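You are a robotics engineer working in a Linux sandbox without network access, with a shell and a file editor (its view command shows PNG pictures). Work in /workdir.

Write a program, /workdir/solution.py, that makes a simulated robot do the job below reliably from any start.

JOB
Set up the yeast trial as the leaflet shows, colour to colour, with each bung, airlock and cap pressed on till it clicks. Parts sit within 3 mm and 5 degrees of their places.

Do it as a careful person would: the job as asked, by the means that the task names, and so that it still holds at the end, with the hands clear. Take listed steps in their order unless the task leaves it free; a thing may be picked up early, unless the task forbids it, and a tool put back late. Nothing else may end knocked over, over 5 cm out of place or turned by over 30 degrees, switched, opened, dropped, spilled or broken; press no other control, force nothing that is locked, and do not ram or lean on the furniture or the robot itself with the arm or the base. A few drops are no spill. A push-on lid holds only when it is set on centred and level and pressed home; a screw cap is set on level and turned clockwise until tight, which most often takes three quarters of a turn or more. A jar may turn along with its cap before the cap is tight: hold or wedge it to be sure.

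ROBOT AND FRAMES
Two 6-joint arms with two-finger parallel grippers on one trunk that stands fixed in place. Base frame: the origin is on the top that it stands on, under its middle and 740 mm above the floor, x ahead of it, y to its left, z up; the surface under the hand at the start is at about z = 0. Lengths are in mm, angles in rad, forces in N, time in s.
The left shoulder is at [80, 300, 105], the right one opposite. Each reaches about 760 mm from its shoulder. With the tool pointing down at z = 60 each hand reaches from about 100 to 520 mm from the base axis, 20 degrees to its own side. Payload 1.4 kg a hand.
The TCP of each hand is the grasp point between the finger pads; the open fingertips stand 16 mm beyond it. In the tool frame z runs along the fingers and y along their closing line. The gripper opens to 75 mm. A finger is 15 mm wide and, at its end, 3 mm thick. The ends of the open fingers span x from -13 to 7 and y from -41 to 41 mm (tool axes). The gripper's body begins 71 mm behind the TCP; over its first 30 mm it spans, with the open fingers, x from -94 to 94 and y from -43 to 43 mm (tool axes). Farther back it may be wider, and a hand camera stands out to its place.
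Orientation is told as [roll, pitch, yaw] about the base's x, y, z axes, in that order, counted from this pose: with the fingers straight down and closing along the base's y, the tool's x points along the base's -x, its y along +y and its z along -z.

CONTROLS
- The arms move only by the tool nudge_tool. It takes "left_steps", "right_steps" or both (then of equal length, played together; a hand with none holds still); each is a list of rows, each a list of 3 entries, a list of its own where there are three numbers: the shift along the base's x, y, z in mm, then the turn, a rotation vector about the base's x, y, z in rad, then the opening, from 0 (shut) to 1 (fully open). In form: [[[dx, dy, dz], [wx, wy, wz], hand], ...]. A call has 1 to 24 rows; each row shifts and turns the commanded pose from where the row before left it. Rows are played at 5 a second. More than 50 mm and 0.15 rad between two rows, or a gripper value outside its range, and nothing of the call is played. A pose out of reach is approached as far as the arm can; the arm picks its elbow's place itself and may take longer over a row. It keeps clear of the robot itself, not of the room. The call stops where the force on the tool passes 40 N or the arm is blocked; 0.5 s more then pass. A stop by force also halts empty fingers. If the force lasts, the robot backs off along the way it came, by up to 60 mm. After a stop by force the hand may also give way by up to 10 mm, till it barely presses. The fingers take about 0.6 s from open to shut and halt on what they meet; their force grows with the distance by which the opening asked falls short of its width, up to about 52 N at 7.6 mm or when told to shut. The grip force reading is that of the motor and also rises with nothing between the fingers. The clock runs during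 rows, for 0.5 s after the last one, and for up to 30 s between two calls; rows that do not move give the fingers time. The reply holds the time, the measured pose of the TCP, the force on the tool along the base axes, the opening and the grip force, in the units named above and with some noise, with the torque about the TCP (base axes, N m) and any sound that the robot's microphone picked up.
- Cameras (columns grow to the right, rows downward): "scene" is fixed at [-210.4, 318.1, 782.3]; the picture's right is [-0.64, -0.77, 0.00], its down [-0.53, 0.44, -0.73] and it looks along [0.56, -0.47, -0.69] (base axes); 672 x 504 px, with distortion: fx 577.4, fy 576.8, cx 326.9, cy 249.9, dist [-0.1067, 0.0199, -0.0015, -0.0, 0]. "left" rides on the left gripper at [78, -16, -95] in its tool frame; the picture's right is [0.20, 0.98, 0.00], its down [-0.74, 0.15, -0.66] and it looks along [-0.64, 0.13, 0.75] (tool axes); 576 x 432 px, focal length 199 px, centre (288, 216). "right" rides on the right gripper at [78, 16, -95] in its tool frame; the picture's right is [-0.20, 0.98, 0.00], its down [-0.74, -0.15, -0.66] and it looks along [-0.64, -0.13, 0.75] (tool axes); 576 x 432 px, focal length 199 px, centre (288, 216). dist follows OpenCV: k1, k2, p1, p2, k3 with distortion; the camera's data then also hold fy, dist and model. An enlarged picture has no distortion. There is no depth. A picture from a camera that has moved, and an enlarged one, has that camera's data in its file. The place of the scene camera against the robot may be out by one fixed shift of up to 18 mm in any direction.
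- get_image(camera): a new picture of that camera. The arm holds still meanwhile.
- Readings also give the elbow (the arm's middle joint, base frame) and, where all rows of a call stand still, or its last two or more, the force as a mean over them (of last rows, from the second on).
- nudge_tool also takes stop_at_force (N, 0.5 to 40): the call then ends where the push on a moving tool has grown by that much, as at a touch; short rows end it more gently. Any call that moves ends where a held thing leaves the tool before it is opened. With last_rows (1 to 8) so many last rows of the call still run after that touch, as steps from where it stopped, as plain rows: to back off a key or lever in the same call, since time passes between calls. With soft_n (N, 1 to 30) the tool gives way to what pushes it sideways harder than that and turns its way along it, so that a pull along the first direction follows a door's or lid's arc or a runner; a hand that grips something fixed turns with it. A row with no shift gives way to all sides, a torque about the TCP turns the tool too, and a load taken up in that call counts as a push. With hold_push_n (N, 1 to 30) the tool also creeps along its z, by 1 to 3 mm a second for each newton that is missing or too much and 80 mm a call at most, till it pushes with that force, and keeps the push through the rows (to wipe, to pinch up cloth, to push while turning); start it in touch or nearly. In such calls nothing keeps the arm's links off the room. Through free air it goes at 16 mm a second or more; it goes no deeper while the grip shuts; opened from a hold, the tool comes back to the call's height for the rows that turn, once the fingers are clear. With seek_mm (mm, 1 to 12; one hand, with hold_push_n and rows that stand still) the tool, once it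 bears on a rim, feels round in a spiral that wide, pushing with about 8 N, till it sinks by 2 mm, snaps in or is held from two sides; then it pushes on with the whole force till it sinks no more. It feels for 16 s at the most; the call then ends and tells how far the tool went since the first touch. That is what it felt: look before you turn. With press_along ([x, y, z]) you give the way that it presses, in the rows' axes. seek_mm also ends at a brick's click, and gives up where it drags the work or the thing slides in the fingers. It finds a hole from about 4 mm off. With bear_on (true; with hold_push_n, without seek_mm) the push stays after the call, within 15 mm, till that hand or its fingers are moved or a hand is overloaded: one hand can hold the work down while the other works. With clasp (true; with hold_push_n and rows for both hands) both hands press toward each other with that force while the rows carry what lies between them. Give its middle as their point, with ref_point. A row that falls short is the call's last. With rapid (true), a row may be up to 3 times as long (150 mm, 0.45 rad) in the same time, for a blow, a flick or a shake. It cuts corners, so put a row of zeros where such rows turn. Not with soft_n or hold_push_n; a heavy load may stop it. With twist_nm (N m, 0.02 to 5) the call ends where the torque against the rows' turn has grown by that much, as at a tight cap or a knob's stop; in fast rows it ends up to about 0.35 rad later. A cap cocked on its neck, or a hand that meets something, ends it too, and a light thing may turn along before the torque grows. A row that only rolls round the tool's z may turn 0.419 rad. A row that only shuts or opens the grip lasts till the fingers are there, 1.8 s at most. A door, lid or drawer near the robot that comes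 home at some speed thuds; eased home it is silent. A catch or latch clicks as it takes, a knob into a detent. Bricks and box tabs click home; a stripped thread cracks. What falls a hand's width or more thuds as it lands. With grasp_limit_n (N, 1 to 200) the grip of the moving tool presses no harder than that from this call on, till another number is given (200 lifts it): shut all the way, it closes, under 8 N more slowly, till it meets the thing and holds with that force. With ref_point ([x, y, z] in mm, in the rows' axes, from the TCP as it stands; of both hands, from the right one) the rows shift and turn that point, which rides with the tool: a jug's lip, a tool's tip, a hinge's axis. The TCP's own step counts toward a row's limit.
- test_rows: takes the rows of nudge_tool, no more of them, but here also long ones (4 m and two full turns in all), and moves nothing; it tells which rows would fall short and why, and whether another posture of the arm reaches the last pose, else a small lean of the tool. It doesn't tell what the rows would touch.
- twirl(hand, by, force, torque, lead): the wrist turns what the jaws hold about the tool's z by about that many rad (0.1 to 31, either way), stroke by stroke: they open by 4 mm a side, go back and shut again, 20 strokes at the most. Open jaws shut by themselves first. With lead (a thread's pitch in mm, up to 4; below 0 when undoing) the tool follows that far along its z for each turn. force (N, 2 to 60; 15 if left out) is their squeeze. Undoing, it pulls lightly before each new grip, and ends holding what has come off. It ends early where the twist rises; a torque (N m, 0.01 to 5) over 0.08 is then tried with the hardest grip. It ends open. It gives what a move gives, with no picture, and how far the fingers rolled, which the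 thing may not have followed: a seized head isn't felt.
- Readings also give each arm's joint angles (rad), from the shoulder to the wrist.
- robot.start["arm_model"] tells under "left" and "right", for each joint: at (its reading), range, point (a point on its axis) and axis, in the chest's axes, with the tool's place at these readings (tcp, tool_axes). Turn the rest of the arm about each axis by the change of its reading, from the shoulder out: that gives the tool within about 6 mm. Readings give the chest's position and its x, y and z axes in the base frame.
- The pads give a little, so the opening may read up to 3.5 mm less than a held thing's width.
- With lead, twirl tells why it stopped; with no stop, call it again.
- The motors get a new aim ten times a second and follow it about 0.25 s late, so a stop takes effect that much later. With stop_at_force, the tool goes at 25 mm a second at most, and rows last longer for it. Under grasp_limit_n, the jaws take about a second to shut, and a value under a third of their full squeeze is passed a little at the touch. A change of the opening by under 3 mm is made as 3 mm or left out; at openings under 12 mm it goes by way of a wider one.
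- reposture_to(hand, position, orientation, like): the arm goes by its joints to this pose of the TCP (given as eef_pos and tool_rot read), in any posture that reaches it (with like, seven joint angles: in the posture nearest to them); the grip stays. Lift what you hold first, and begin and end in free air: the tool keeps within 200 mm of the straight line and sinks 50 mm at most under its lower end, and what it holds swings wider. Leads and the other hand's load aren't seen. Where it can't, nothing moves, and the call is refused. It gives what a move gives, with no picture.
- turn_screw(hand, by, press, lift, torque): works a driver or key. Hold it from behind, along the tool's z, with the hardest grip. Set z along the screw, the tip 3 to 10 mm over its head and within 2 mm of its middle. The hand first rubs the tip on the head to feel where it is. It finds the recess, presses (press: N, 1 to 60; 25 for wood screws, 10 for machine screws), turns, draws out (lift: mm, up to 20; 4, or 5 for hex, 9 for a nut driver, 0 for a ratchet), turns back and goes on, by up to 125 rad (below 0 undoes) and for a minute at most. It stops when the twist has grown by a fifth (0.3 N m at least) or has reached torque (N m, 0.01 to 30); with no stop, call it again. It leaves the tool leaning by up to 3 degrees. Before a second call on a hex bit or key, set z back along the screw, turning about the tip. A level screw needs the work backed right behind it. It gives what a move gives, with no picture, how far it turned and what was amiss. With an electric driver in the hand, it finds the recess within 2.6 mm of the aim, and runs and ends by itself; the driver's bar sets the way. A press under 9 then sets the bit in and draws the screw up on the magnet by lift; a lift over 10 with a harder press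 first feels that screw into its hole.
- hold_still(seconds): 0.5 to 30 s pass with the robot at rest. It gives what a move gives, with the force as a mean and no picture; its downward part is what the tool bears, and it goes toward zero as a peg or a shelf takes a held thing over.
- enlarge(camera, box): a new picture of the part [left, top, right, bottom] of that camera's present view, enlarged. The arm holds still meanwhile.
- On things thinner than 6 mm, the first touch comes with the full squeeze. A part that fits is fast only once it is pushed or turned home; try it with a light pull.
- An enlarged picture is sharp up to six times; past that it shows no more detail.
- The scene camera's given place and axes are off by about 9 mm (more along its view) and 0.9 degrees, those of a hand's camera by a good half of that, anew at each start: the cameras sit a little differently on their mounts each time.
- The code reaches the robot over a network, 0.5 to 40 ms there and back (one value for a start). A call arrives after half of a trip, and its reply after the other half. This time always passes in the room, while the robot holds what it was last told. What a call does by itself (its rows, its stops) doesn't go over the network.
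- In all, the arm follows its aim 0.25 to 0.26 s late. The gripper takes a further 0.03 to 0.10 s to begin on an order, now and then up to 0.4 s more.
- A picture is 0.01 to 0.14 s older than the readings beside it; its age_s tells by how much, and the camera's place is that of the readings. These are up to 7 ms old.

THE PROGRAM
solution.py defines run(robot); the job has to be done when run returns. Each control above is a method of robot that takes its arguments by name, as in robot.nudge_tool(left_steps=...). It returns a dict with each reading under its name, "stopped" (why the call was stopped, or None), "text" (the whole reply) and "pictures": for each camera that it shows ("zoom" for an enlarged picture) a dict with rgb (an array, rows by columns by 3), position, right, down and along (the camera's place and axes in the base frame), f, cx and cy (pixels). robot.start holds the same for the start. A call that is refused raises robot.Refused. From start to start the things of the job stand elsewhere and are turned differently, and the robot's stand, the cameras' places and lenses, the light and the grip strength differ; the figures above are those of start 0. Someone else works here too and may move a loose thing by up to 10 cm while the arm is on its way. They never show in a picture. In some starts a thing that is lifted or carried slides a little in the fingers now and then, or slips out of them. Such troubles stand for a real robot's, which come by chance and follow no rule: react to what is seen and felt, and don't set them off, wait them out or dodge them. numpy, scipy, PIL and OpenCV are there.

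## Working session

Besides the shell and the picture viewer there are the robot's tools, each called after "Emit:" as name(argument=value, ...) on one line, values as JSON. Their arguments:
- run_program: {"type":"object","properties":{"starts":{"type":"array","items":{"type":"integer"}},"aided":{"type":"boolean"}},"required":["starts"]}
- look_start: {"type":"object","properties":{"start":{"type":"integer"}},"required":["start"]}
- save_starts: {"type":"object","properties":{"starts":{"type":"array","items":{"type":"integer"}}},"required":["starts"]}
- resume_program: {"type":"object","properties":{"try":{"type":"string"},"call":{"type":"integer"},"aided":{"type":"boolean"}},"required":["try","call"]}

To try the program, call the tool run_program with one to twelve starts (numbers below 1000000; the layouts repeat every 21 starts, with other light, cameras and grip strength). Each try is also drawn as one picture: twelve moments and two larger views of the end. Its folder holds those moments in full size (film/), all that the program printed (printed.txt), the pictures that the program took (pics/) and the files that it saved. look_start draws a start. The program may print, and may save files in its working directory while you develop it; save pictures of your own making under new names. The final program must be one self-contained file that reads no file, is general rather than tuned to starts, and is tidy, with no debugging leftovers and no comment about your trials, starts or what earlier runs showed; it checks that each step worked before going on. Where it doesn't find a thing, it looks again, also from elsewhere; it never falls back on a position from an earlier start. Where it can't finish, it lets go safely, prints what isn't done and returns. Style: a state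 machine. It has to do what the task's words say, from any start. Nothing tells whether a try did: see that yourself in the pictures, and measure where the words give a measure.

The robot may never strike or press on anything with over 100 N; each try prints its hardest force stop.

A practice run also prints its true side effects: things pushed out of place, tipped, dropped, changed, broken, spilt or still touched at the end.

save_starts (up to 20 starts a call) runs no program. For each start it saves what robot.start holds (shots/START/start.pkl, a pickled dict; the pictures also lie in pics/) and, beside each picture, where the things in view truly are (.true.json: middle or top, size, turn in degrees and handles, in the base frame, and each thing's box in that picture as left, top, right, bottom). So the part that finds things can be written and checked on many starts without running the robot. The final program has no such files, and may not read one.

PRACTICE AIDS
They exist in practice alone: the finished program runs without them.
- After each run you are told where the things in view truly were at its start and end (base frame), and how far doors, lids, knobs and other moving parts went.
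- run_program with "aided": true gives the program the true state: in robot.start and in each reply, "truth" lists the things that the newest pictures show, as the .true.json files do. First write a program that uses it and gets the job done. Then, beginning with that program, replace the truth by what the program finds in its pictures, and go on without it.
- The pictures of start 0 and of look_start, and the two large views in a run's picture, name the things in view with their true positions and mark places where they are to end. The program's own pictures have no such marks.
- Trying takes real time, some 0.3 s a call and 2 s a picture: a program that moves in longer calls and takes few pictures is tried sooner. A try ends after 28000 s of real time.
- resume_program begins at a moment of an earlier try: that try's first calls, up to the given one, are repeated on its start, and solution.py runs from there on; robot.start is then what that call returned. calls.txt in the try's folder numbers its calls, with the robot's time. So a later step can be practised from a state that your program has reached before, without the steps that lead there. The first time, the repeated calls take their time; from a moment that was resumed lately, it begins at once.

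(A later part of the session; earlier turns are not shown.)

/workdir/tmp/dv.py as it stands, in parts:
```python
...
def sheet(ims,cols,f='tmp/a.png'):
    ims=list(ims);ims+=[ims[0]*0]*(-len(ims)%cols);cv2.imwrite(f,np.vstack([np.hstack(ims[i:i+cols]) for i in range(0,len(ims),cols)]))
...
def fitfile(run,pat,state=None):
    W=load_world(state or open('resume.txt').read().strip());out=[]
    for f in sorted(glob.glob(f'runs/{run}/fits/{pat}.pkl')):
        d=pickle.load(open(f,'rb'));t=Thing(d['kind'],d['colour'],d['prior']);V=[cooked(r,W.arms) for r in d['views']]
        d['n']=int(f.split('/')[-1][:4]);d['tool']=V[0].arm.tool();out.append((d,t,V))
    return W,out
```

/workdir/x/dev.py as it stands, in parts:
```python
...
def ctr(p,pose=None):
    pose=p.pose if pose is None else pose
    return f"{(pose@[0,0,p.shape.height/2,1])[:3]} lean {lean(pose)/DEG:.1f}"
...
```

```bash
cd /workdir && cat m/j_grasp.py m/k_job.py
```

```text
# ---------------------------------------------------------------- choosing grasps

TILTS = np.arange(-180, 180, 10) * DEG
SPINS = turn(2, np.arange(0, 360, 10) * DEG)
HOVER = 14.0                       # how far over its seat a part is lined up
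WIDE_GAP, NARROW_GAP = 22.0, 14.0  # how much wider than a part the fingers take and leave it
DETOUR_COST = 6.0                  # of putting a part down on the way, to take it anew


def grasps(arm, part):
    """The poses of the tool, in a part's frame, in which the hand can hold it, and their costs."""
    choices = list(itertools.product(enumerate(part.shape.grips), TILTS))
    poses = np.array([shift(0, 0, height) @ turn(1, np.pi - tilt) @ shift(-x, 0, -z)
                      for (_, (height, x, z)), tilt in choices])
    hand = arm.hand_balls(part.shape.width + 2)
    fits = gaps(apply(poses, hand[:, :3]), hand[:, 3], part.at(np.eye(4)).solids()) > 0
    return poses[fits], np.array([0.6 * rank for (rank, _), _ in choices])[fits]


@dataclass
class Stance:
    """A pose of the tool at a part, and the direction in which the open hand leaves it."""
    cost: float
    tool: np.ndarray
    way: np.ndarray


class Stances:
    """The ways in which an arm can 'take', 'leave' or 'seat' a part in one pose, for each grasp."""

    def __init__(self, world, arm, part, pose, role, poses, costs):
        self.world, self.arm, self.role = world, arm, role
        self.part, self.pose, self.grasps = part, pose, poses
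        self.opening = part.shape.width + (WIDE_GAP if role == 'take' else NARROW_GAP)
        self.solids = world.obstacles(arm, [part], parked=True)
        self.tools = pose @ SPINS @ poses[:, None]
        angles, slant = arm.solve(self.tools), np.abs(self.tools[..., 2, 1])
        valid = (leeway(angles) > 0.04) & (slant < 0.3) & np.isfinite(costs)[:, None]
        angles = angles[valid]
        room = world.clearance(arm, angles, self.opening, self.solids)
        self.costs, self.ways = np.full(valid.shape, np.inf), {}
        self.costs[valid] = (np.where(room > 3, 10 / np.clip(room, 3, 25), np.inf)
                             + 0.2 / leeway(angles) + 10 * slant[valid]
                             + (100 if role == 'seat' else 20) * length(arm.yielding(angles, 10 * UP)))
        self.costs += costs[:, None]

    def free(self):
        """Costs that rule out, for another pose, the grasps that are of no use in this one."""
        return np.where(np.isfinite(self.costs.min(1)), 0, np.inf)

    def best(self, index):
        """The cheapest stance with one grasp that can also be reached and left, or None."""
        while np.isfinite(self.costs[index].min()):
            key = (index, self.costs[index].argmin())
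            if key not in self.ways:
                self.ways[key] = self.way(self.tools[key], self.grasps[index])
            if self.ways[key] is not None:
                return Stance(self.costs[key], self.tools[key], self.ways[key])
            self.costs[key] = np.inf
        return None

    def way(self, tool, grasp):
        world, arm, part = self.world, self.arm, self.part
        if self.role == 'seat':
            rise = np.linspace(0, part.shape.sinks + HOVER + 4, 4)
            postures = arm.solve(np.array([shift(each * UP) @ tool for each in rise]))
            if (leeway(postures).min() < 0.04
                    or world.clearance(arm, postures, self.opening, self.solids).min() < 3):
                return None
        elif world.way_out(arm, tool, part.shape.width, self.solids, (part, grasp)) is None:
            return None
        return world.way_out(arm, tool, self.opening, self.solids + part.at(self.pose).solids())


@dataclass
class Move:
    """A plan to take a part with one arm and to bring it to its seat or to a resting place."""
    cost: float
    arm: Arm
    part: Thing
    grasp: np.ndarray
    take: Stance
    goal: np.ndarray
    role: str


def pair_up(take, leave):
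    """The cheapest move that has the same grasp in both poses, or None."""
    while True:
        totals = take.costs.min(1) + leave.costs.min(1)
        index = totals.argmin()
        if np.isinf(totals[index]):
            return None
        start, end = take.best(index), leave.best(index)
        if start and end and start.cost + end.cost <= totals[index]:
            return Move(totals[index], take.arm, take.part, take.grasps[index], start, leave.pose,
                        leave.role)


def cheapest(moves):
    return min(filter(None, moves), key=lambda move: move.cost, default=None)


def resting_places(world, part, lying):
    """Poses of a part, upright or lying, on roomy spots of the table between the arms."""
    solids = TRUNK + [each for thing in world.things.values() if thing is not part
                      for each in thing.solids()]
    spots = np.array(list(itertools.product(range(160, 461, 30), range(-330, 331, 30), [0.0])))
    room = gaps(spots[:, None] + 15 * UP, 0, solids)
    worth = np.minimum(room, 100) - 0.15 * length(spots - (320, 0, 0)) - 999 * (room < 58)
    for _ in range(8):
        spot = spots[worth.argmax()]
        if worth.max() < -500:
            return
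        worth[length(spots - spot) < 110] = -999
        for yaw in range(0, 360, 30) if lying else (0,):
            pose = (shift(spot) @ turn(2, yaw * DEG) @ turn(1, lying * np.pi / 2)
                    @ shift(0, 0, -part.shape.height / 2))
            yield shift(0, 0, -resting_height(part.shape, pose)) @ pose


def plan_move(world, part, seat):
    """The next move for a part: straight to its seat, or first to where it can be taken better."""
    choices = {arm: grasps(arm, part) for arm in world.arms}

    def stances(arm, pose, role, costs):
        return Stances(world, arm, part, pose, role, choices[arm][0], costs)

    takes = [stances(arm, part.pose, 'take', costs) for arm, (_, costs) in choices.items()]
    seats = [] if seat is None else [stances(arm, seat, 'seat', 0 * costs)
                                     for arm, (_, costs) in choices.items()]
    direct = cheapest(map(pair_up, takes, seats))
    if direct and direct.cost < 2 * DETOUR_COST:
        return direct
    detours, first_legs = [], []
    lying = part.kind == 'airlock' or (part.kind != 'bottle' and lean(part.pose) > 135 * DEG)
    for pose in resting_places(world, part, lying):
        first = cheapest(pair_up(take, stances(take.arm, pose, 'leave', take.free())) for take in takes)
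        second = first and cheapest(pair_up(stances(end.arm, pose, 'take', end.free()), end)
                                    for end in seats)
        first_legs.append(first)
        if second:
            detours.append(replace(first, cost=DETOUR_COST + first.cost / 2 + second.cost))
        if len(detours) == (8 if lying else 2):
            break
    return cheapest([direct, *detours]) or cheapest(first_legs)


# ---------------------------------------------------------------- the job

AT_REST = np.array([30, 30, 1.5, 0, 0, 0.5])
IN_HAND = np.array([6, 0.8, 6, 1 * DEG, 8 * DEG, 1 * DEG])  # along and about the tool's axes
IN_STACK = {'rack': np.array([3, 3, 1, 0, 0, 0.5 * DEG]), 'bottle': np.array([4, 4, 1.5, 0, 0, 0]),
            'bung': np.array([4, 4, 2, DEG, DEG, 0]), 'airlock': np.array([4, 4, 2, DEG, DEG, 0]),
            'cap': np.array([4, 4, 3, 3 * DEG, 3 * DEG, 0])}


class State(Enum):
    SURVEY = auto()
    CHOOSE = auto()
    APPROACH = auto()
    GRIP = auto()
    CARRY = auto()
    LINE_UP = auto()
    PRESS = auto()
    SET_DOWN = auto()
    RELEASE = auto()
    CHECK = auto()
    SEARCH = auto()
    RECOVER = auto()
    FINISH = auto()
    DONE = auto()


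class Job:
    """The state machine. Each state is the method of its name, and gives the next state."""

    def __init__(self, robot):
        self.rig = Rig(robot)
        self.world = self.rig.world
        self.part = self.move = self.arm = self.target = None
        self.clicked = set()
        self.tries, self.last_seen = Counter(), {}

    def run(self):
        state = State.SURVEY
        while state is not State.DONE:
            log(state.name, self.part or '')  # DEV
            try:
                state = getattr(self, state.name.lower())()
            except Trouble as trouble:
                log('TROUBLE', trouble)  # DEV
                self.tries['troubles'] += 1
                state = State.RECOVER if self.tries['troubles'] < 12 else State.DONE

    # ------------------------------------------------------------ helpers

    def support(self, part):
        """The thing that a part goes into or onto."""
        below = KINDS.index(part.kind) - 1
        return self.world.things['cork rack' if below < 0 else f'{part.colour} {KINDS[below]}']

    def seat(self, part, support_pose=None):
        """The pose that a part has when it is home."""
        support = self.support(part)
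        pose = support.pose if support_pose is None else support_pose
        if part.kind == 'bottle':
            return pose @ inverse(support.pose) @ self.world.wells[part.colour]
        return pose @ shift(0, 0, support.shape.height - part.shape.sinks)

    def measure(self, thing, views, spread, axes=np.eye(3), reaches=SEARCH[2:]):
        """Fits a thing to the views, and to an enlarged one that is added to them."""
        pose, score = fit(thing, views, spread, reaches, axes=axes)
        zoom = self.rig.zoom(self.arm, apply(pose, np.vstack(thing.shape.coloured)))
        if zoom:
            pose, score = fit(thing, [*views[:-1], zoom], spread, SEARCH[4:], pose, axes)
        shot('m', thing, [*views, zoom] if zoom else views, pose, score)  # DEV
        log('   measure', thing, score, ctr(thing, pose), 'd', difference(thing.pose, pose)[:3], tr(thing))  # DEV
        return pose, score

    def measure_grasp(self, view):
        arm, part = self.arm, self.part
        pose, score = self.measure(part, [view], IN_HAND, arm.tool()[:3, :3])
        if score > 0.3:
            part.pose, arm.grasp = pose, inverse(pose) @ arm.tool()

    def check_grip(self):
        if not -12 < self.arm.width - self.part.shape.width < 4:
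            raise Trouble(f'the {self.part} is not between the fingers')

    # ------------------------------------------------------------ states

    def survey(self):
        Survey(self.rig).run()
        save_state(self, 'state.pkl')  # DEV
        for thing in self.world.things.values(): log(thing, ctr(thing), tr(thing))  # DEV
        return State.CHOOSE

    def choose(self):
        if self.world.missing():
            return State.SEARCH
        self.world.doubt = 0
        for kind in KINDS:
            parts = [part for part in self.world.parts() if part.kind == kind and not part.home]
            if parts:
                self.move = cheapest(plan_move(self.world, part, self.seat(part)) for part in parts)
                if self.move is None:
                    return State.FINISH
                self.part, self.arm = self.move.part, self.move.arm
                log('   move', self.part, self.arm.name, self.move.role, self.move.cost, 'tilt', np.arctan2(self.move.grasp[0, 2], -self.move.grasp[2, 2]) / DEG, self.arm.solve(self.move.take.tool) / DEG)  # DEV
                return State.APPROACH
        return State.FINISH

    def approach(self):
        rig, arm, part, take = self.rig, self.arm, self.part, self.move.take
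        rig.park(self.world.other(arm))
        arm.opening = min(OPEN, part.shape.width + WIDE_GAP)
        rig.travel(arm, arm.solve(shift(STAND_OFF * take.way) @ take.tool))
        planned = part.pose
        for share in (1, 0.5):
            rig.settle(arm, shift(share * STAND_OFF * take.way) @ part.pose @ inverse(planned) @ take.tool, within=3)
            pose, score = self.measure(part, [rig.look(arm)], AT_REST)
            if score < 0.4:
                self.lose(part)
                raise Trouble(f'the {part} is not where it was')
            part.pose = pose
        take.tool = part.pose @ inverse(planned) @ take.tool
        return State.GRIP

    def grip(self):
        rig, arm, part = self.rig, self.arm, self.part
        rig.settle(arm, self.move.take.tool, step=6, within=1.3)
        rig.set_fingers(arm, 0, grasp_limit_n=part.shape.squeeze)
        log('   grip', arm.width, rig.reply[arm.name + '_gripper_force'], arm.force)  # DEV
        self.check_grip()
        arm.held, arm.grasp = part, inverse(part.pose) @ arm.tool()
        way = self.world.way_out(arm, arm.tool(), arm.width, self.world.obstacles(arm), (part, arm.grasp))
        if not rig.glide(arm, shift(STAND_OFF * (UP if way is None else way)) @ arm.tool()):
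            raise Trouble(f'the {part} does not come away')
        self.check_grip()
        self.measure_grasp(rig.look(arm))
        return State.CARRY

    def carry(self):
        rig, arm, part, move = self.rig, self.arm, self.part, self.move
        stance = Stances(self.world, arm, part, move.goal, move.role, arm.grasp[None], np.zeros(1)).best(0)
        if stance is None:
            raise Trouble(f'the {part} cannot be put down the way it is held')
        self.target = stance.tool @ inverse(arm.grasp)
        rise = part.shape.sinks + HOVER if move.role == 'seat' else 25
        log('   stance', stance.cost, arm.solve(stance.tool) / DEG)  # DEV
        rig.travel(arm, arm.solve(shift(rise * UP) @ stance.tool))
        self.check_grip()
        return State.LINE_UP if move.role == 'seat' else State.SET_DOWN

    def hold_at(self, pose, step=10.0, within=0.8):
        """Brings the held part, and above all its lower end, to a pose."""
        self.rig.settle(self.arm, pose @ self.arm.grasp, inverse(self.arm.grasp)[:3, 3], step, within)

    def line_up(self):
        rig, arm, part = self.rig, self.arm, self.part
        support = self.support(part)
        for gap in (HOVER, 6):
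            self.hold_at(self.target @ shift(0, 0, part.shape.sinks + gap), within=2)
            view = rig.look(arm)
            self.measure_grasp(view)
            pose, score = self.measure(support, [view], IN_STACK[support.kind], reaches=SEARCH[3:])
            if score > 0.3:
                self.target = respun(self.seat(part, pose), self.target)
        self.hold_at(self.target @ shift(0, 0, part.shape.sinks + 3), 5)
        return State.PRESS

    def press(self):
        rig, arm, part = self.rig, self.arm, self.part
        bias, clicks = arm.bias(), rig.clicks
        rig.glide(arm, self.target @ arm.grasp, 3)
        log('   in', difference(self.target, part.pose)[:3], 'F', arm.force, 'w', arm.width, tr(part))  # DEV
        if part.kind != 'bottle':
            rig.set_fingers(arm, 0, grasp_limit_n=30)
        for push in (3, 6) if part.kind == 'bottle' else range(4, 37, 4):
            off = difference(self.target, part.pose)
            log('   press', push, 'off', off[:3], off[3:] / DEG, 'F', arm.force, 'w', arm.width, tr(part))  # DEV
            if rig.clicks > clicks or not rig.glide(arm, shift(0, 0, min(off[2], 0)) @ self.target @ arm.grasp, 3, push=push, bias=bias):
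                break
        off = difference(self.target, part.pose)
        log('   pressed', rig.clicks - clicks, 'off', off[:3], off[3:] / DEG, 'F', arm.force)  # DEV
        self.measure_grasp(rig.look(arm))
        rig.glide(arm, arm.tool(), bias=bias)
        if rig.clicks > clicks:
            self.clicked.add(part)
        return State.RELEASE

    def set_down(self):
        self.hold_at(shift(8 * UP) @ self.target)
        self.rig.glide(self.arm, shift(-2 * UP) @ self.target @ self.arm.grasp, 3)
        return State.RELEASE

    def release(self):
        rig, arm, part = self.rig, self.arm, self.part
        arm.held = None
        rig.set_fingers(arm, part.shape.width + NARROW_GAP)
        part.pose = self.target
        way = self.world.way_out(arm, arm.tool(), arm.opening, self.world.obstacles(arm))
        rig.glide(arm, shift(STAND_OFF * (UP if way is None else way)) @ arm.tool())
        return State.CHECK

    def check(self):
        part, view = self.part, self.rig.look(self.arm)
        if self.move.role == 'seat':
            part.pose, score = self.measure(part, [view], IN_STACK[part.kind])
            self.measure(self.support(part), [view], IN_STACK[self.support(part).kind])
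            part.home = True
        else:
            part.pose, score = self.measure(part, [view], AT_REST)
        save_state(self, f'state{LOG[1]}.pkl')  # DEV
        return State.CHOOSE

    def lose(self, part):
        self.last_seen[str(part)] = part.middle * (1, 1, 0)
        self.world.things.pop(str(part), None)

    def rise(self, arm, height):
        """Takes the hand up in short straight moves, as far as it has a free way."""
        for _ in range(4):
            way = self.world.way_out(arm, arm.tool(), arm.width, self.world.obstacles(arm))
            if way is None or arm.tool()[2, 3] > height:
                break
            self.rig.glide(arm, shift(STAND_OFF * way) @ arm.tool())

    def recover(self):
        rig, arm, part = self.rig, self.arm, self.part
        if arm.opening == 0:
            if arm.held and arm.width > part.shape.width - 12:
                return State.DONE
            arm.held = None
            self.lose(part)
            rig.set_fingers(arm, part.shape.width + WIDE_GAP)
        self.rise(arm, 140)
        return State.CHOOSE

    def search(self):
        rig, world = self.rig, self.world
        kind, colour = world.missing()[0]
        name, views = f'{colour} {kind}', []
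        world.doubt = world.missing_height()
        table = table_grid(40).reshape(-1, 3)
        away = length(table - self.last_seen.get(name, np.zeros(3)))
        for radius, count in ((110, 3), (300, 5), (2000, 10)):
            targets = table[away < radius]
            for arm in world.arms:
                own = targets[length(targets - arm.foot[:3, 3]) < length(targets - world.other(arm).foot[:3, 3])]
                if len(own) < len(targets) / 3:
                    continue
                rig.park(world.other(arm))
                for posture in world.viewpoints(arm, own, count, 220):
                    rig.travel(arm, posture)
                    views.append(rig.look(arm))
            for part in find_parts(views, colour, [kind], world.things.values()):
                world.things[name] = part
                log('   found', part, ctr(part), tr(part))  # DEV
                return State.CHOOSE
        return State.FINISH

    def finish(self):
        for arm in self.world.arms:
            self.rig.park(arm)
        return State.DONE
```

```bash
cd /workdir && cat x/dev.py x/r1.py build.py tmp/dv.py tmp/q2.py fm.py py; ls runs x tmp | head -120
```

```text
import pickle,time,os,traceback
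np.set_printoptions(precision=1,suppress=True,linewidth=220)
LOG=[None,0,0.0];TRACE=[];SHOTS=[];TRUTH={}
def log(*a):
    a=[round(float(x),2) if isinstance(x,(float,np.floating)) else x for x in a]
    if LOG[0] is None: print(*a)
    else: print(f'[{LOG[1]} {LOG[2]:.0f}s]',*a,file=LOG[0],flush=True)
def trace(g,arm,r):
    LOG[2]=r['time_s']
    TRACE.append(dict(n=LOG[1],arm=arm.name,aim=arm.aim,reading=arm.reading,f=arm.force,m=r[arm.name+'_moment'],w=arm.width,gf=r[arm.name+'_gripper_force'],t=r['time_s'],held=str(arm.held)))
    for l in r['text'].split('\n'):
        if any(w in l.lower() for w in ('click','thud','sound','heard','crack')): log('SOUND',l[:200])
def raw(v):
    R=v.reported
    return dict(arm=v.arm.name,pic=dict(png=cv2.imencode('.png',v.rgb)[1],f=v.focal,cx=v.centre[0],cy=v.centre[1],position=R[:3,3],right=R[:3,0],down=R[:3,1],along=R[:3,2]),reading=v.reading,width=v.opening,other=v.other[1:])
def cooked(r,arms):
    a=arms[r['arm']=='right'];o=arms[r['arm']=='left'];a.reading,a.width=r['reading'],r['width'];a.angles=a.motor_angles(a.reading)
    v=View(a,dict(r['pic'],rgb=cv2.imdecode(r['pic']['png'],1)));v.other=(o,*r['other']);return v
def crop(thing,v,size=300,pose=None,tint=True,reach=3):
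    pose=thing.pose if pose is None else pose
    P,N=outline(thing,pose,v)
    if len(P)==0: return np.zeros((size,size,3),'u1')
    px,dep=v.project(P);q=np.clip(px,0,v.size);c=(q.min(0)+q.max(0))/2;h=np.ptp(q,axis=0).max()*.7+4;s=size/2/h
    M=np.array([[s,0,size/2-(c[0]-.5)*s],[0,s,size/2-(c[1]-.5)*s]]);img=cv2.warpAffine(v.rgb[...,::-1],M,(size,size),flags=cv2.INTER_CUBIC)
    if tint: m=cv2.warpAffine(v.tinted(thing.colour)*255,M,(size,size))>127;img[cv2.morphologyEx(m.astype('u1'),cv2.MORPH_GRADIENT,np.ones((2,2)))>0]=(255,255,0)
    off=find_edges(v,thing.colour,px,N,max(1.5,reach*v.focal/dep.mean()));seen=v.shows(P,past_hand=thing is not v.arm.held)
    for p,n,o,k in zip(px,N,off,seen):
        cv2.circle(img,((p-c)*s+size/2).astype(int).tolist(),1,(0,255,0) if k else (0,90,0),-1)
        if o==o and k: cv2.circle(img,((p+n*o-c)*s+size/2).astype(int).tolist(),1,(255,0,255),-1)
    return img
def shot(tag,thing,views,pose,score):
    os.makedirs('fits',exist_ok=True)
    for k,v in enumerate(views[-1:]):
        im=crop(thing,v,300,pose,tint=False);cv2.putText(im,f'{LOG[1]} {tag} {thing} {score:.2f}',(2,12),0,.42,(255,255,255),1);cv2.imwrite(f'fits/{LOG[1]:04d}_{tag}_{thing.kind}.jpg',im)
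    pickle.dump(dict(tag=tag,kind=thing.kind,colour=thing.colour,prior=thing.pose,pose=pose,held=thing is views[0].arm.held,views=[raw(v) for v in views],truth=dict(TRUTH)),open(f'fits/{LOG[1]:04d}_{tag}_{thing.kind}.pkl','wb'))
class Counted:
    def __init__(s,robot): s.r=robot;s.start=robot.start;s.Refused=robot.Refused
    def __getattr__(s,n):
        def f(**k):
            LOG[1]+=1;r=getattr(s.r,n)(**k)
            T=r.get('truth')
            if T:
                for t in (T['things'] if isinstance(T,dict) else T): TRUTH[t['name'].replace('trial ','').replace('dust ','')]=dict(t,n=LOG[1])
            return r
        return f
def tr(p):
    t=TRUTH.get(str(p))
    return '' if not t else f"T{LOG[1]-t['n']}:{t['centre']} tilt {t['tilt']} yaw {t['yaw']}"
def ctr(p,pose=None):
    pose=p.pose if pose is None else pose
    return f"{(pose@[0,0,p.shape.height/2,1])[:3]} lean {lean(pose)/DEG:.1f}"
def save_state(job,name):
    W=job.world
    pickle.dump(dict(n=LOG[1],arms=[{k:v for k,v in vars(a).items() if k!='held'} for a in W.arms],things={k:vars(t) for k,t in W.things.items()},wells=W.wells,extra={k:v for k,v in vars(W).items() if k in ('known',)}),open(name,'wb'))
def load_world(name):
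    d=pickle.load(open(name,'rb'));arms=[]
    for v in d['arms']:
        a=Arm.__new__(Arm);a.heading=np.zeros(6);vars(a).update(v,held=None);arms.append(a)
    W=World(arms);W.things={k:Thing(**v) for k,v in d['things'].items()};W.wells=d['wells']
    for w in W.wells.values(): w[2,3]=W.things['cork rack'].pose[2,3]+WELL_FLOOR
    W.doubt=0;LOG[1]=d['n']
    return W
def resumed(robot,name):
    W=load_world(name);pics={h:dict(position=[0,0,0],right=[1,0,0],down=[0,1,0],along=[0,0,1]) for h in ('left','right')}
    r=Counted(robot);n=LOG[1];r.start=dict(r.hold_still(seconds=.5),pictures=pics);job=Job(r);job.world=job.rig.world=W;job.rig.arms=W.arms
    for a in W.arms: a.update(r.start)
    job.survey=lambda:State.CHOOSE
    return job


def run(robot):
    LOG[0]=open('log.txt','w');job=resumed(robot,open('/workdir/resume.txt').read().strip()) if robot.start['time_s']>0 else Job(Counted(robot))
    try: job.run()
    except Exception: log(traceback.format_exc());print(traceback.format_exc()[-600:])
    pickle.dump(TRACE,open('trace.pkl','wb'))
    print('home',sum(p.home for p in job.world.parts()),'clicked',len(job.clicked),'calls',LOG[1],'t',LOG[2])
"""build.py [final] extra...  -> solution.py (or lib.py)"""
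import sys,glob,re
args=sys.argv[1:]
src=''.join(open(f).read() for f in sorted(glob.glob('/workdir/m/[a-y]_*.py')))
open('/workdir/lib.py','w').write(src)
if args and args[0]=='final':
    src='\n'.join(l for l in src.split('\n') if not l.rstrip().endswith('# DEV')).rstrip()+'\n'
    open('/workdir/solution.py','w').write(src)
elif args:
    open('/workdir/solution.py','w').write(src+''.join(open(a).read() for a in args))
from lib import *
exec(open('x/dev.py').read())
import glob,json,sys
def load(run):
    d=pickle.load(open(run+'/survey.pkl','rb'));arms=[Arm(h,d['start']) for h in ('left','right')]
    return d,arms,[cooked(r,arms) for r in d['views']]
def truth(s):
    T={}
    for f in glob.glob(f'shots/{s%21}/pics/*.true.json'):
        for t in json.load(open(f))['things']: T[t['name'].replace('trial ','').replace('dust ','')]=t
    return T
def sheet(ims,cols,f='tmp/a.png'):
    ims=list(ims);ims+=[ims[0]*0]*(-len(ims)%cols);cv2.imwrite(f,np.vstack([np.hstack(ims[i:i+cols]) for i in range(0,len(ims),cols)]))
import lib
for _n in ('log','trace','shot','tr','ctr'): setattr(lib,_n,globals()[_n])
def fitfile(run,pat,state=None):
    W=load_world(state or open('resume.txt').read().strip());out=[]
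    for f in sorted(glob.glob(f'runs/{run}/fits/{pat}.pkl')):
        d=pickle.load(open(f,'rb'));t=Thing(d['kind'],d['colour'],d['prior']);V=[cooked(r,W.arms) for r in d['views']]
        d['n']=int(f.split('/')[-1][:4]);d['tool']=V[0].arm.tool();out.append((d,t,V))
    return W,out
from dv import *
W,F=fitfile('018_start1','*airlock');ims=[]
for d,t,V in F:
    if d['n'] in (387,390,397,402,407,436,439,452,457,488,491,507):
        if d['held']: V[0].arm.held=t
        im=crop(t,V[-1],400,d['pose'],tint=True);cv2.putText(im,str(d['n']),(2,12),0,.5,(255,255,255));ims.append(im)
sheet(ims,4)
import sys,glob,cv2,numpy as np
fs=sorted(glob.glob(f'runs/{sys.argv[1]}/fits/*.jpg'));a,b=int(sys.argv[2]),int(sys.argv[3]);pat=sys.argv[4] if len(sys.argv)>4 else ''
ims=[cv2.imread(f) for f in fs if a<=int(f.split('/')[-1][:4])<=b and pat in f.split('/')[-1]][:20];c=min(5,len(ims));ims+=[ims[0]*0]*(-len(ims)%c)
cv2.imwrite('tmp/a.png',np.vstack([np.hstack(ims[i:i+c]) for i in range(0,len(ims),c)]))
#!/bin/bash
cd /workdir && python3 build.py && OMP_NUM_THREADS=1 OPENBLAS_NUM_THREADS=1 PYTHONPATH=/workdir:/workdir/tmp:$PYTHONPATH python3 "$@"
runs:
002_start0
003_start0
004_start0
004_start21
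004_start42
005_start12
005_start14
005_start17
005_start2
006_start14
007_start14
008_start0
008_start11
008_start14
008_start18
008_start19
008_start8
009_start12
009_start19
009_start2
009_start5
010_start1
010_start12
011_start1
011_start12
012_start1
013_start4
014_start1
015_start4
016_start1
017_start1
018_start1
019_start1

tmp:
a.png
b.png
c.png
dv.py
e1.py
fr.py
lay.py
mask.png
o1.txt
o2.txt
p1.py
plot.py
q1.py
q2.py
t1.py
t2.py
t3.py
t4.py
t5.py
t6.py
t7.py
tr.py
w.py

x:
dev.py
e1.py
e2.py
r1.py
s1.py
s2.py
```

View /workdir/start0/pics/000_scene.png

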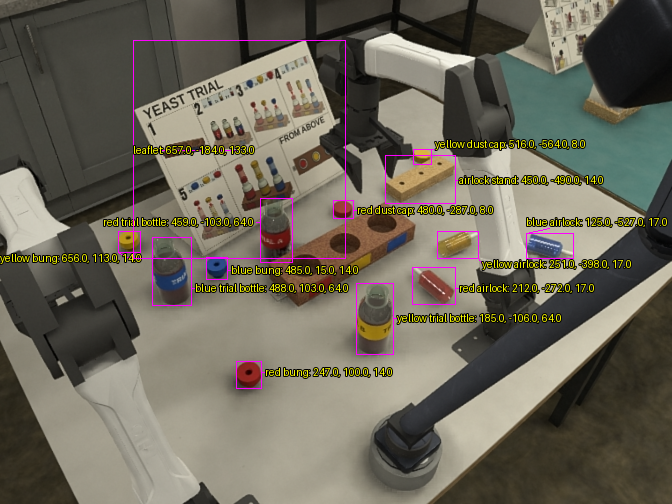

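```bash
cd /workdir && cat > tmp/q3.py <<'E'
from dv import *
W,F=fitfile('018_start1','*airlock');ims=[]
for d,t,V in F:
    T=d['truth'].get(str(t));print(d['n'],t,d['held'],ctr(t,d['pose']),T and (T['centre'],T['tilt'],T['yaw'],d['n']-T['n']),V[-1].focal.__round__(),V[0].arm.name)
    if d['n'] in (390,397,407,439,457,507):
        ims.append(V[-1].rgb[...,::-1].copy())
sheet(ims,3)
E
./py tmp/q3.py; grep -n "airlock" runs/018_start1/log.txt | grep -v measure | head -80
```

```text
387 yellow airlock False [ 242.4 -321.4   11.5] lean 90.0 ([226.0, -321.0, 17.0], 90, 173.0, 0) 754 right
390 yellow airlock False [ 244.3 -321.5   11.6] lean 90.0 ([226.0, -321.0, 17.0], 90, 173.0, 0) 695 right
397 yellow airlock True [ 239.5 -320.9   62.4] lean 84.7 ([223.0, -320.0, 68.0], 91, -41.0, 0) 610 right
402 yellow airlock True [381.2   0.  205.4] lean 4.8 ([363.0, 1.0, 204.0], 5, -179.0, 0) 597 right
407 yellow airlock True [379.9   1.6 199.2] lean 1.1 ([360.0, 3.0, 198.0], 10, -179.0, 0) 597 right
426 yellow airlock True [383.1   1.1 181.4] lean 7.0 ([370.0, 1.0, 193.0], 13, 179.0, 0) 610 right
431 yellow airlock False [381.2   0.7 176.3] lean 0.5 ([462.0, -38.0, 17.0], 90, -171.0, 0) 514 right
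436 blue airlock False [ 389.6 -285.9   14.2] lean 90.0 ([372.0, -285.0, 17.0], 90, -60.0, 0) 819 right
439 blue airlock False [ 384.7 -284.7   17.3] lean 90.0 ([372.0, -285.0, 17.0], 90, -60.0, 0) 862 right
452 blue airlock True [ 371.1 -291.8   61.4] lean 84.6 ([357.0, -291.0, 64.0], 89, -61.0, 0) 964 right
457 blue airlock True [ 393.8 -106.6  213.8] lean 3.8 ([377.0, -106.0, 216.0], 3, 17.0, 0) 956 right
462 blue airlock True [ 389.2 -105.1  207.7] lean 1.2 ([373.0, -105.0, 208.0], 5, 17.0, 0) 945 right
477 blue airlock True [ 391.3 -106.4  172.6] lean 2.0 ([381.0, -106.0, 177.0], 3, 18.0, 0) 935 right
482 blue airlock False [ 390.6 -113.3  182.6] lean 1.9 ([365.0, -89.0, 174.0], 12, 18.0, 0) 1178 right
488 red airlock False [ 394.8 -206.9   13.4] lean 90.0 ([379.0, -209.0, 17.0], 90, -94.0, 0) 802 right
491 red airlock False [ 393.  -209.    15.7] lean 90.0 ([379.0, -209.0, 17.0], 90, -94.0, 0) 796 right
504 red airlock False [ 393.7 -207.2   14.6] lean 90.0 ([379.0, -209.0, 17.0], 90, -94.0, 0) 789 right
507 red airlock False [ 395.3 -213.5   13.2] lean 90.0 ([379.0, -209.0, 17.0], 90, -94.0, 0) 796 right
520 red airlock False [ 394.8 -207.5   13.5] lean 90.0 ([379.0, -209.0, 17.0], 90, -94.0, 0) 796 right
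523 red airlock False [ 396.3 -213.7   12.6] lean 90.0 ([379.0, -209.0, 17.0], 90, -94.0, 0) 796 right
540 red airlock False [ 392.3 -207.5   17.7] lean 90.0 ([379.0, -209.0, 17.0], 90, -94.0, 0) 811 left
543 red airlock False [ 393.3 -205.4   17.1] lean 90.0 ([379.0, -209.0, 17.0], 90, -94.0, 0) 882 left
117:[381 459s]    move yellow airlock right seat 5.42 tilt 90.0 [-7.6 -3.9 42.8 52.7 -0.3  2.5]
118:[381 459s] APPROACH yellow airlock
123:[390 473s] GRIP yellow airlock
127:[397 480s] CARRY yellow airlock
129:[399 488s] LINE_UP yellow airlock
137:[413 494s] PRESS yellow airlock
150:[427 512s] RELEASE yellow airlock
152:[429 515s] CHECK yellow airlock
155:[432 515s] CHOOSE yellow airlock
156:[432 515s]    move blue airlock right seat 7.62 tilt -50.0 [ -7.8  -8.1  52.4  13.6  23.2 -28.3]
157:[432 515s] APPROACH blue airlock
162:[439 523s] GRIP blue airlock
166:[452 534s] CARRY blue airlock
168:[454 543s] LINE_UP blue airlock
176:[464 546s] PRESS blue airlock
190:[478 560s] RELEASE blue airlock
191:[480 563s] CHECK blue airlock
194:[483 563s] CHOOSE blue airlock
195:[483 563s]    move red airlock right seat 8.66 tilt -60.0 [ 19.8  -0.2  41.4  21.9 -11.1  22.7]
196:[483 563s] APPROACH red airlock
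201:[491 575s] TROUBLE the red airlock is not where it was
202:[491 575s] RECOVER red airlock
203:[494 580s] CHOOSE red airlock
204:[494 580s] SEARCH red airlock
205:[500 592s] red True [('airlock', 380.0, -208.0, 17.0, 0.77)]
207:[500 592s]    found red airlock [ 391.6 -208.9   17. ] lean 90.0 T0:[379.0, -209.0, 17.0] tilt 90 yaw -94.0
208:[500 592s] CHOOSE red airlock
209:[500 592s]    move red airlock right seat 8.54 tilt -60.0 [ 19.9  -0.1  41.1  22.4 -11.6  23.6]
210:[500 592s] APPROACH red airlock
215:[507 599s] TROUBLE the red airlock is not where it was
216:[507 599s] RECOVER red airlock
217:[510 603s] CHOOSE red airlock
218:[510 603s] SEARCH red airlock
219:[516 616s] red True [('airlock', 379.0, -207.0, 15.0, 0.82)]
221:[516 616s]    found red airlock [ 391.4 -208.3   15.1] lean 90.0 T0:[379.0, -209.0, 17.0] tilt 90 yaw -94.0
222:[516 616s] CHOOSE red airlock
223:[516 616s]    move red airlock right seat 8.76 tilt -60.0 [ 20.    0.1  41.4  21.9 -11.7  23.8]
224:[516 616s] APPROACH red airlock
229:[523 623s] TROUBLE the red airlock is not where it was
230:[523 623s] RECOVER red airlock
231:[526 628s] CHOOSE red airlock
232:[526 628s] SEARCH red airlock
233:[533 647s] red True [('airlock', 378.0, -209.0, 18.0, 0.74)]
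235:[533 647s]    found red airlock [ 389.7 -210.4   18.2] lean 90.0 T0:[379.0, -209.0, 17.0] tilt 90 yaw -94.0
236:[533 647s] CHOOSE red airlock
237:[533 647s]    move red airlock left seat 8.09 tilt -40.0 [-67.1  61.7 -48.3  49.2  42.1 -51.9]
238:[533 647s] APPROACH red airlock
243:[543 668s] GRIP red airlock
247:[545 672s] RECOVER red airlock
```

View /workdir/tmp/a.png

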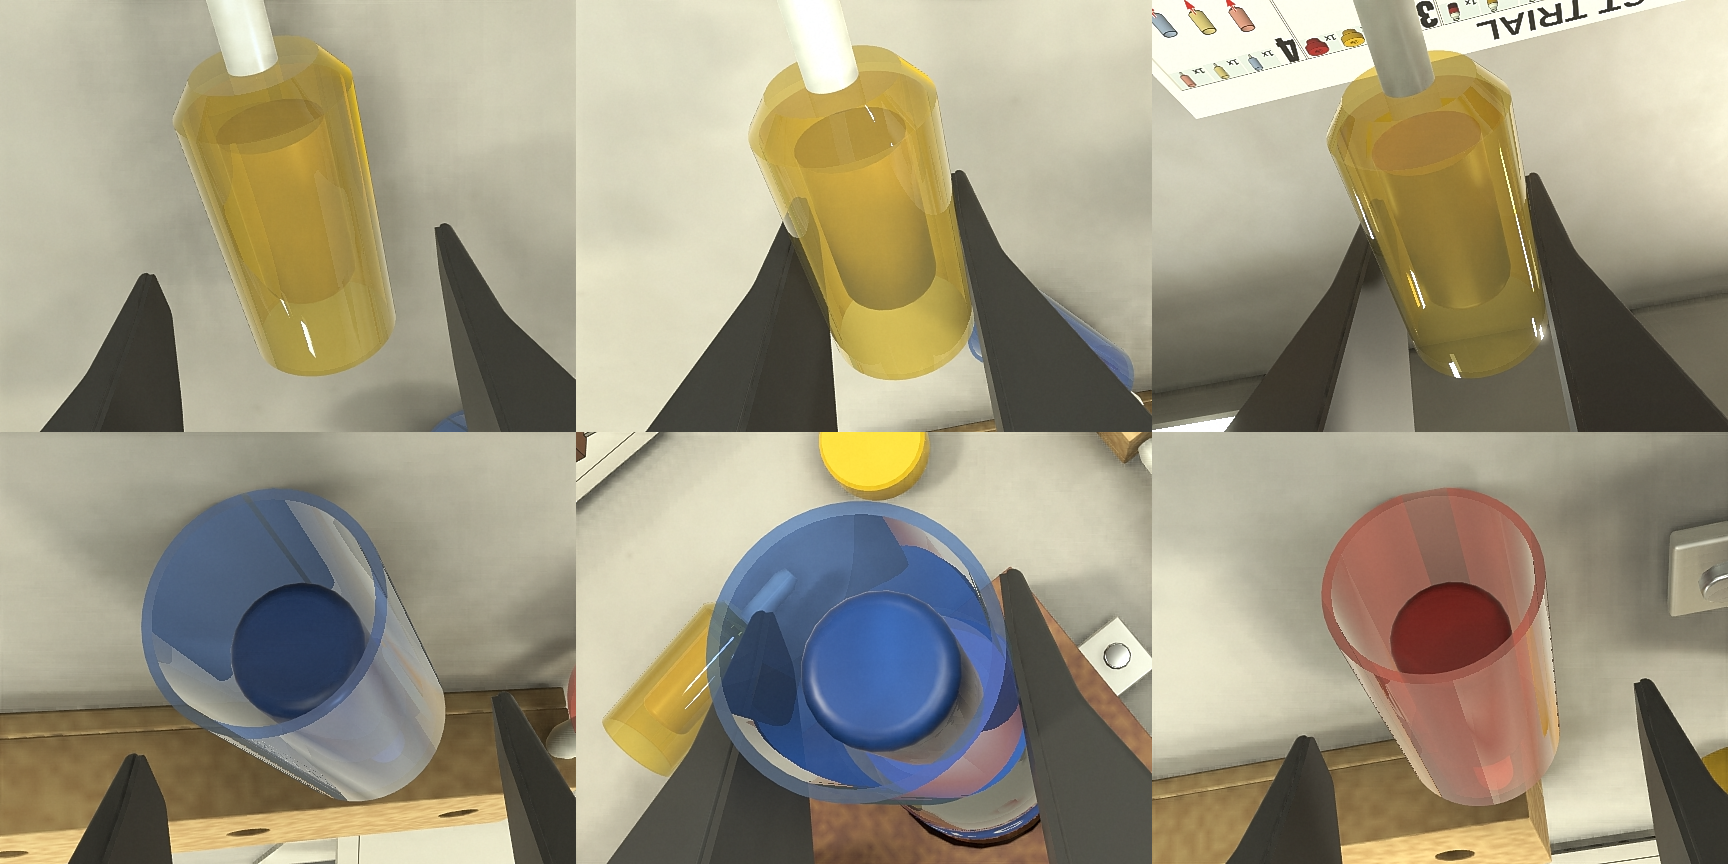

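```bash
cd /workdir && cat > tmp/q3.py <<'E'
from dv import *
W,F=fitfile('018_start1','0[23]*b*');ims=[]
for d,t,V in F:
    T=d['truth'].get(str(t));print(d['n'],t,d['held'],ctr(t,d['pose']),T and (T['centre'],T['tilt'],d['n']-T['n']),V[-1].focal.__round__(),V[0].arm.name,V[0].opening)
E
./py tmp/q3.py; grep -n "move " runs/018_start1/log.txt | head -5
```

```text
239 red bung False [436.9 196.4  14.4] lean 0.0 ([423.0, 197.0, 14.0], 0, 0) 1132 left 59.5
242 red bung False [436.5 194.3  13.6] lean 0.0 ([423.0, 197.0, 14.0], 0, 0) 1072 left 59.5
249 red bung True [429.9 202.6  62.6] lean 0.8 ([416.0, 203.0, 62.0], 1, 0) 1006 left 35.0
253 red bung True [381.3  96.7 163.2] lean 0.3 ([367.0, 96.0, 163.0], 1, 0) 1000 left 37.4
254 red bottle False [382.6  97.3  70.2] lean 0.0 ([369.0, 96.0, 72.0], 0, 0) 754 left 37.4
258 red bung True [384.5  96.5 154.1] lean 0.6 ([370.0, 96.0, 154.0], 1, 0) 1000 left 37.4
259 red bottle False [383.3  96.7  70. ] lean 0.0 ([369.0, 96.0, 72.0], 0, 0) 735 left 37.4
276 red bung True [381.9  98.7 131.1] lean 13.5 ([370.0, 96.0, 139.0], 12, 0) 1033 left 36.8
281 red bung False [381.8  95.2 141.4] lean 0.6 ([369.0, 95.0, 141.0], 1, 0) 1147 left 51.8
282 red bottle False [382.2  95.2  70.5] lean 0.0 ([369.0, 96.0, 72.0], 0, 0) 831 left 51.8
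286 yellow bung False [333.9 320.3  13.8] lean 0.0 ([320.0, 320.0, 14.0], 0, 0) 1132 left 59.8
289 yellow bung False [334.4 319.3  14.2] lean 0.0 ([320.0, 320.0, 14.0], 0, 0) 1072 left 59.8
295 yellow bung True [326.4 324.4  64.9] lean 1.5 ([314.0, 323.0, 63.0], 1, 0) 988 left 33.2
300 yellow bung True [381.2   1.9 165.7] lean 0.6 ([370.0, 1.0, 163.0], 3, 0) 988 left 34.6
301 yellow bottle False [381.    1.4  71.4] lean 0.0 ([368.0, 2.0, 72.0], 0, 0) 729 left 34.6
304 yellow bung True [380.6   0.2 152.4] lean 0.5 ([369.0, -2.0, 150.0], 2, 0) 997 left 34.6
305 yellow bottle False [381.7   1.6  71.2] lean 0.0 ([368.0, 2.0, 72.0], 0, 0) 721 left 34.6
320 yellow bung True [377.3   3.8 128.5] lean 5.6 ([370.0, 0.0, 136.0], 0, 0) 980 left 34.6
325 yellow bung False [382.    0.8 136.3] lean 0.8 ([369.0, 1.0, 136.0], 0, 0) 1132 left 51.4
326 yellow bottle False [380.8   1.6  71.8] lean 0.0 ([369.0, 1.0, 72.0], 0, 0) 811 left 51.4
331 blue bung False [254.2 345.6  14.6] lean 0.0 ([241.0, 343.0, 14.0], 0, 0) 1102 left 59.5
334 blue bung False [254.5 345.6  14.7] lean 0.0 ([241.0, 343.0, 14.0], 0, 0) 1049 left 59.5
341 blue bung True [250.7 331.9  65.3] lean 1.5 ([238.0, 332.0, 64.0], 0, 0) 1024 left 33.6
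347 blue bung True [378.5 -97.5 165.4] lean 2.1 ([369.0, -99.0, 163.0], 1, 0) 1024 left 35.0
348 blue bottle False [380.  -97.6  71.5] lean 0.0 ([369.0, -96.0, 72.0], 0, 0) 644 left 35.0
354 blue bung True [380.  -97.  155.3] lean 1.0 ([369.0, -100.0, 152.0], 4, 0) 1024 left 35.0
355 blue bottle False [382.3 -96.7  71.3] lean 0.0 ([369.0, -96.0, 72.0], 0, 0) 619 left 35.0
375 blue bung True [ 390.2 -104.7  135.7] lean 2.6 ([385.0, -110.0, 149.0], 8, 0) 1024 left 34.6
380 blue bung False [ 393.3 -106.4  142.8] lean 1.8 ([381.0, -106.0, 146.0], 17, 0) 1036 left 51.4
381 blue bottle False [384.7 -97.7  67.7] lean 0.0 ([375.0, -100.0, 75.0], 8, 0) 667 left 51.4
3:[235 0s]    move red bung left seat 4.24 tilt 20.0 [-13.3  21.4  10.4  46.6 -14.6  43.7]
41:[282 367s]    move yellow bung left seat 4.27 tilt 20.0 [  7.3  -2.8  39.   42.5 -14.5  44.5]
79:[326 402s]    move blue bung left seat 4.93 tilt 30.0 [ -1.7 -17.4  51.7  53.8  29.7 -81.5]
117:[381 459s]    move yellow airlock right seat 5.42 tilt 90.0 [-7.6 -3.9 42.8 52.7 -0.3  2.5]
156:[432 515s]    move blue airlock right seat 7.62 tilt -50.0 [ -7.8  -8.1  52.4  13.6  23.2 -28.3]
```

```bash
cd /workdir && cat > tmp/q3.py <<'E'
from dv import *
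W,F=fitfile('018_start1','0[234]*b*');ims=[]
for d,t,V in F:
    if d['n'] in (242,258,254,259,325,326,463,408,348):
        ims.append(V[-1].rgb[...,::-1].copy());print(d['n'])
sheet(ims,3)
E
./py tmp/q3.py
```

```text
242
254
258
259
325
326
348
408
463
```

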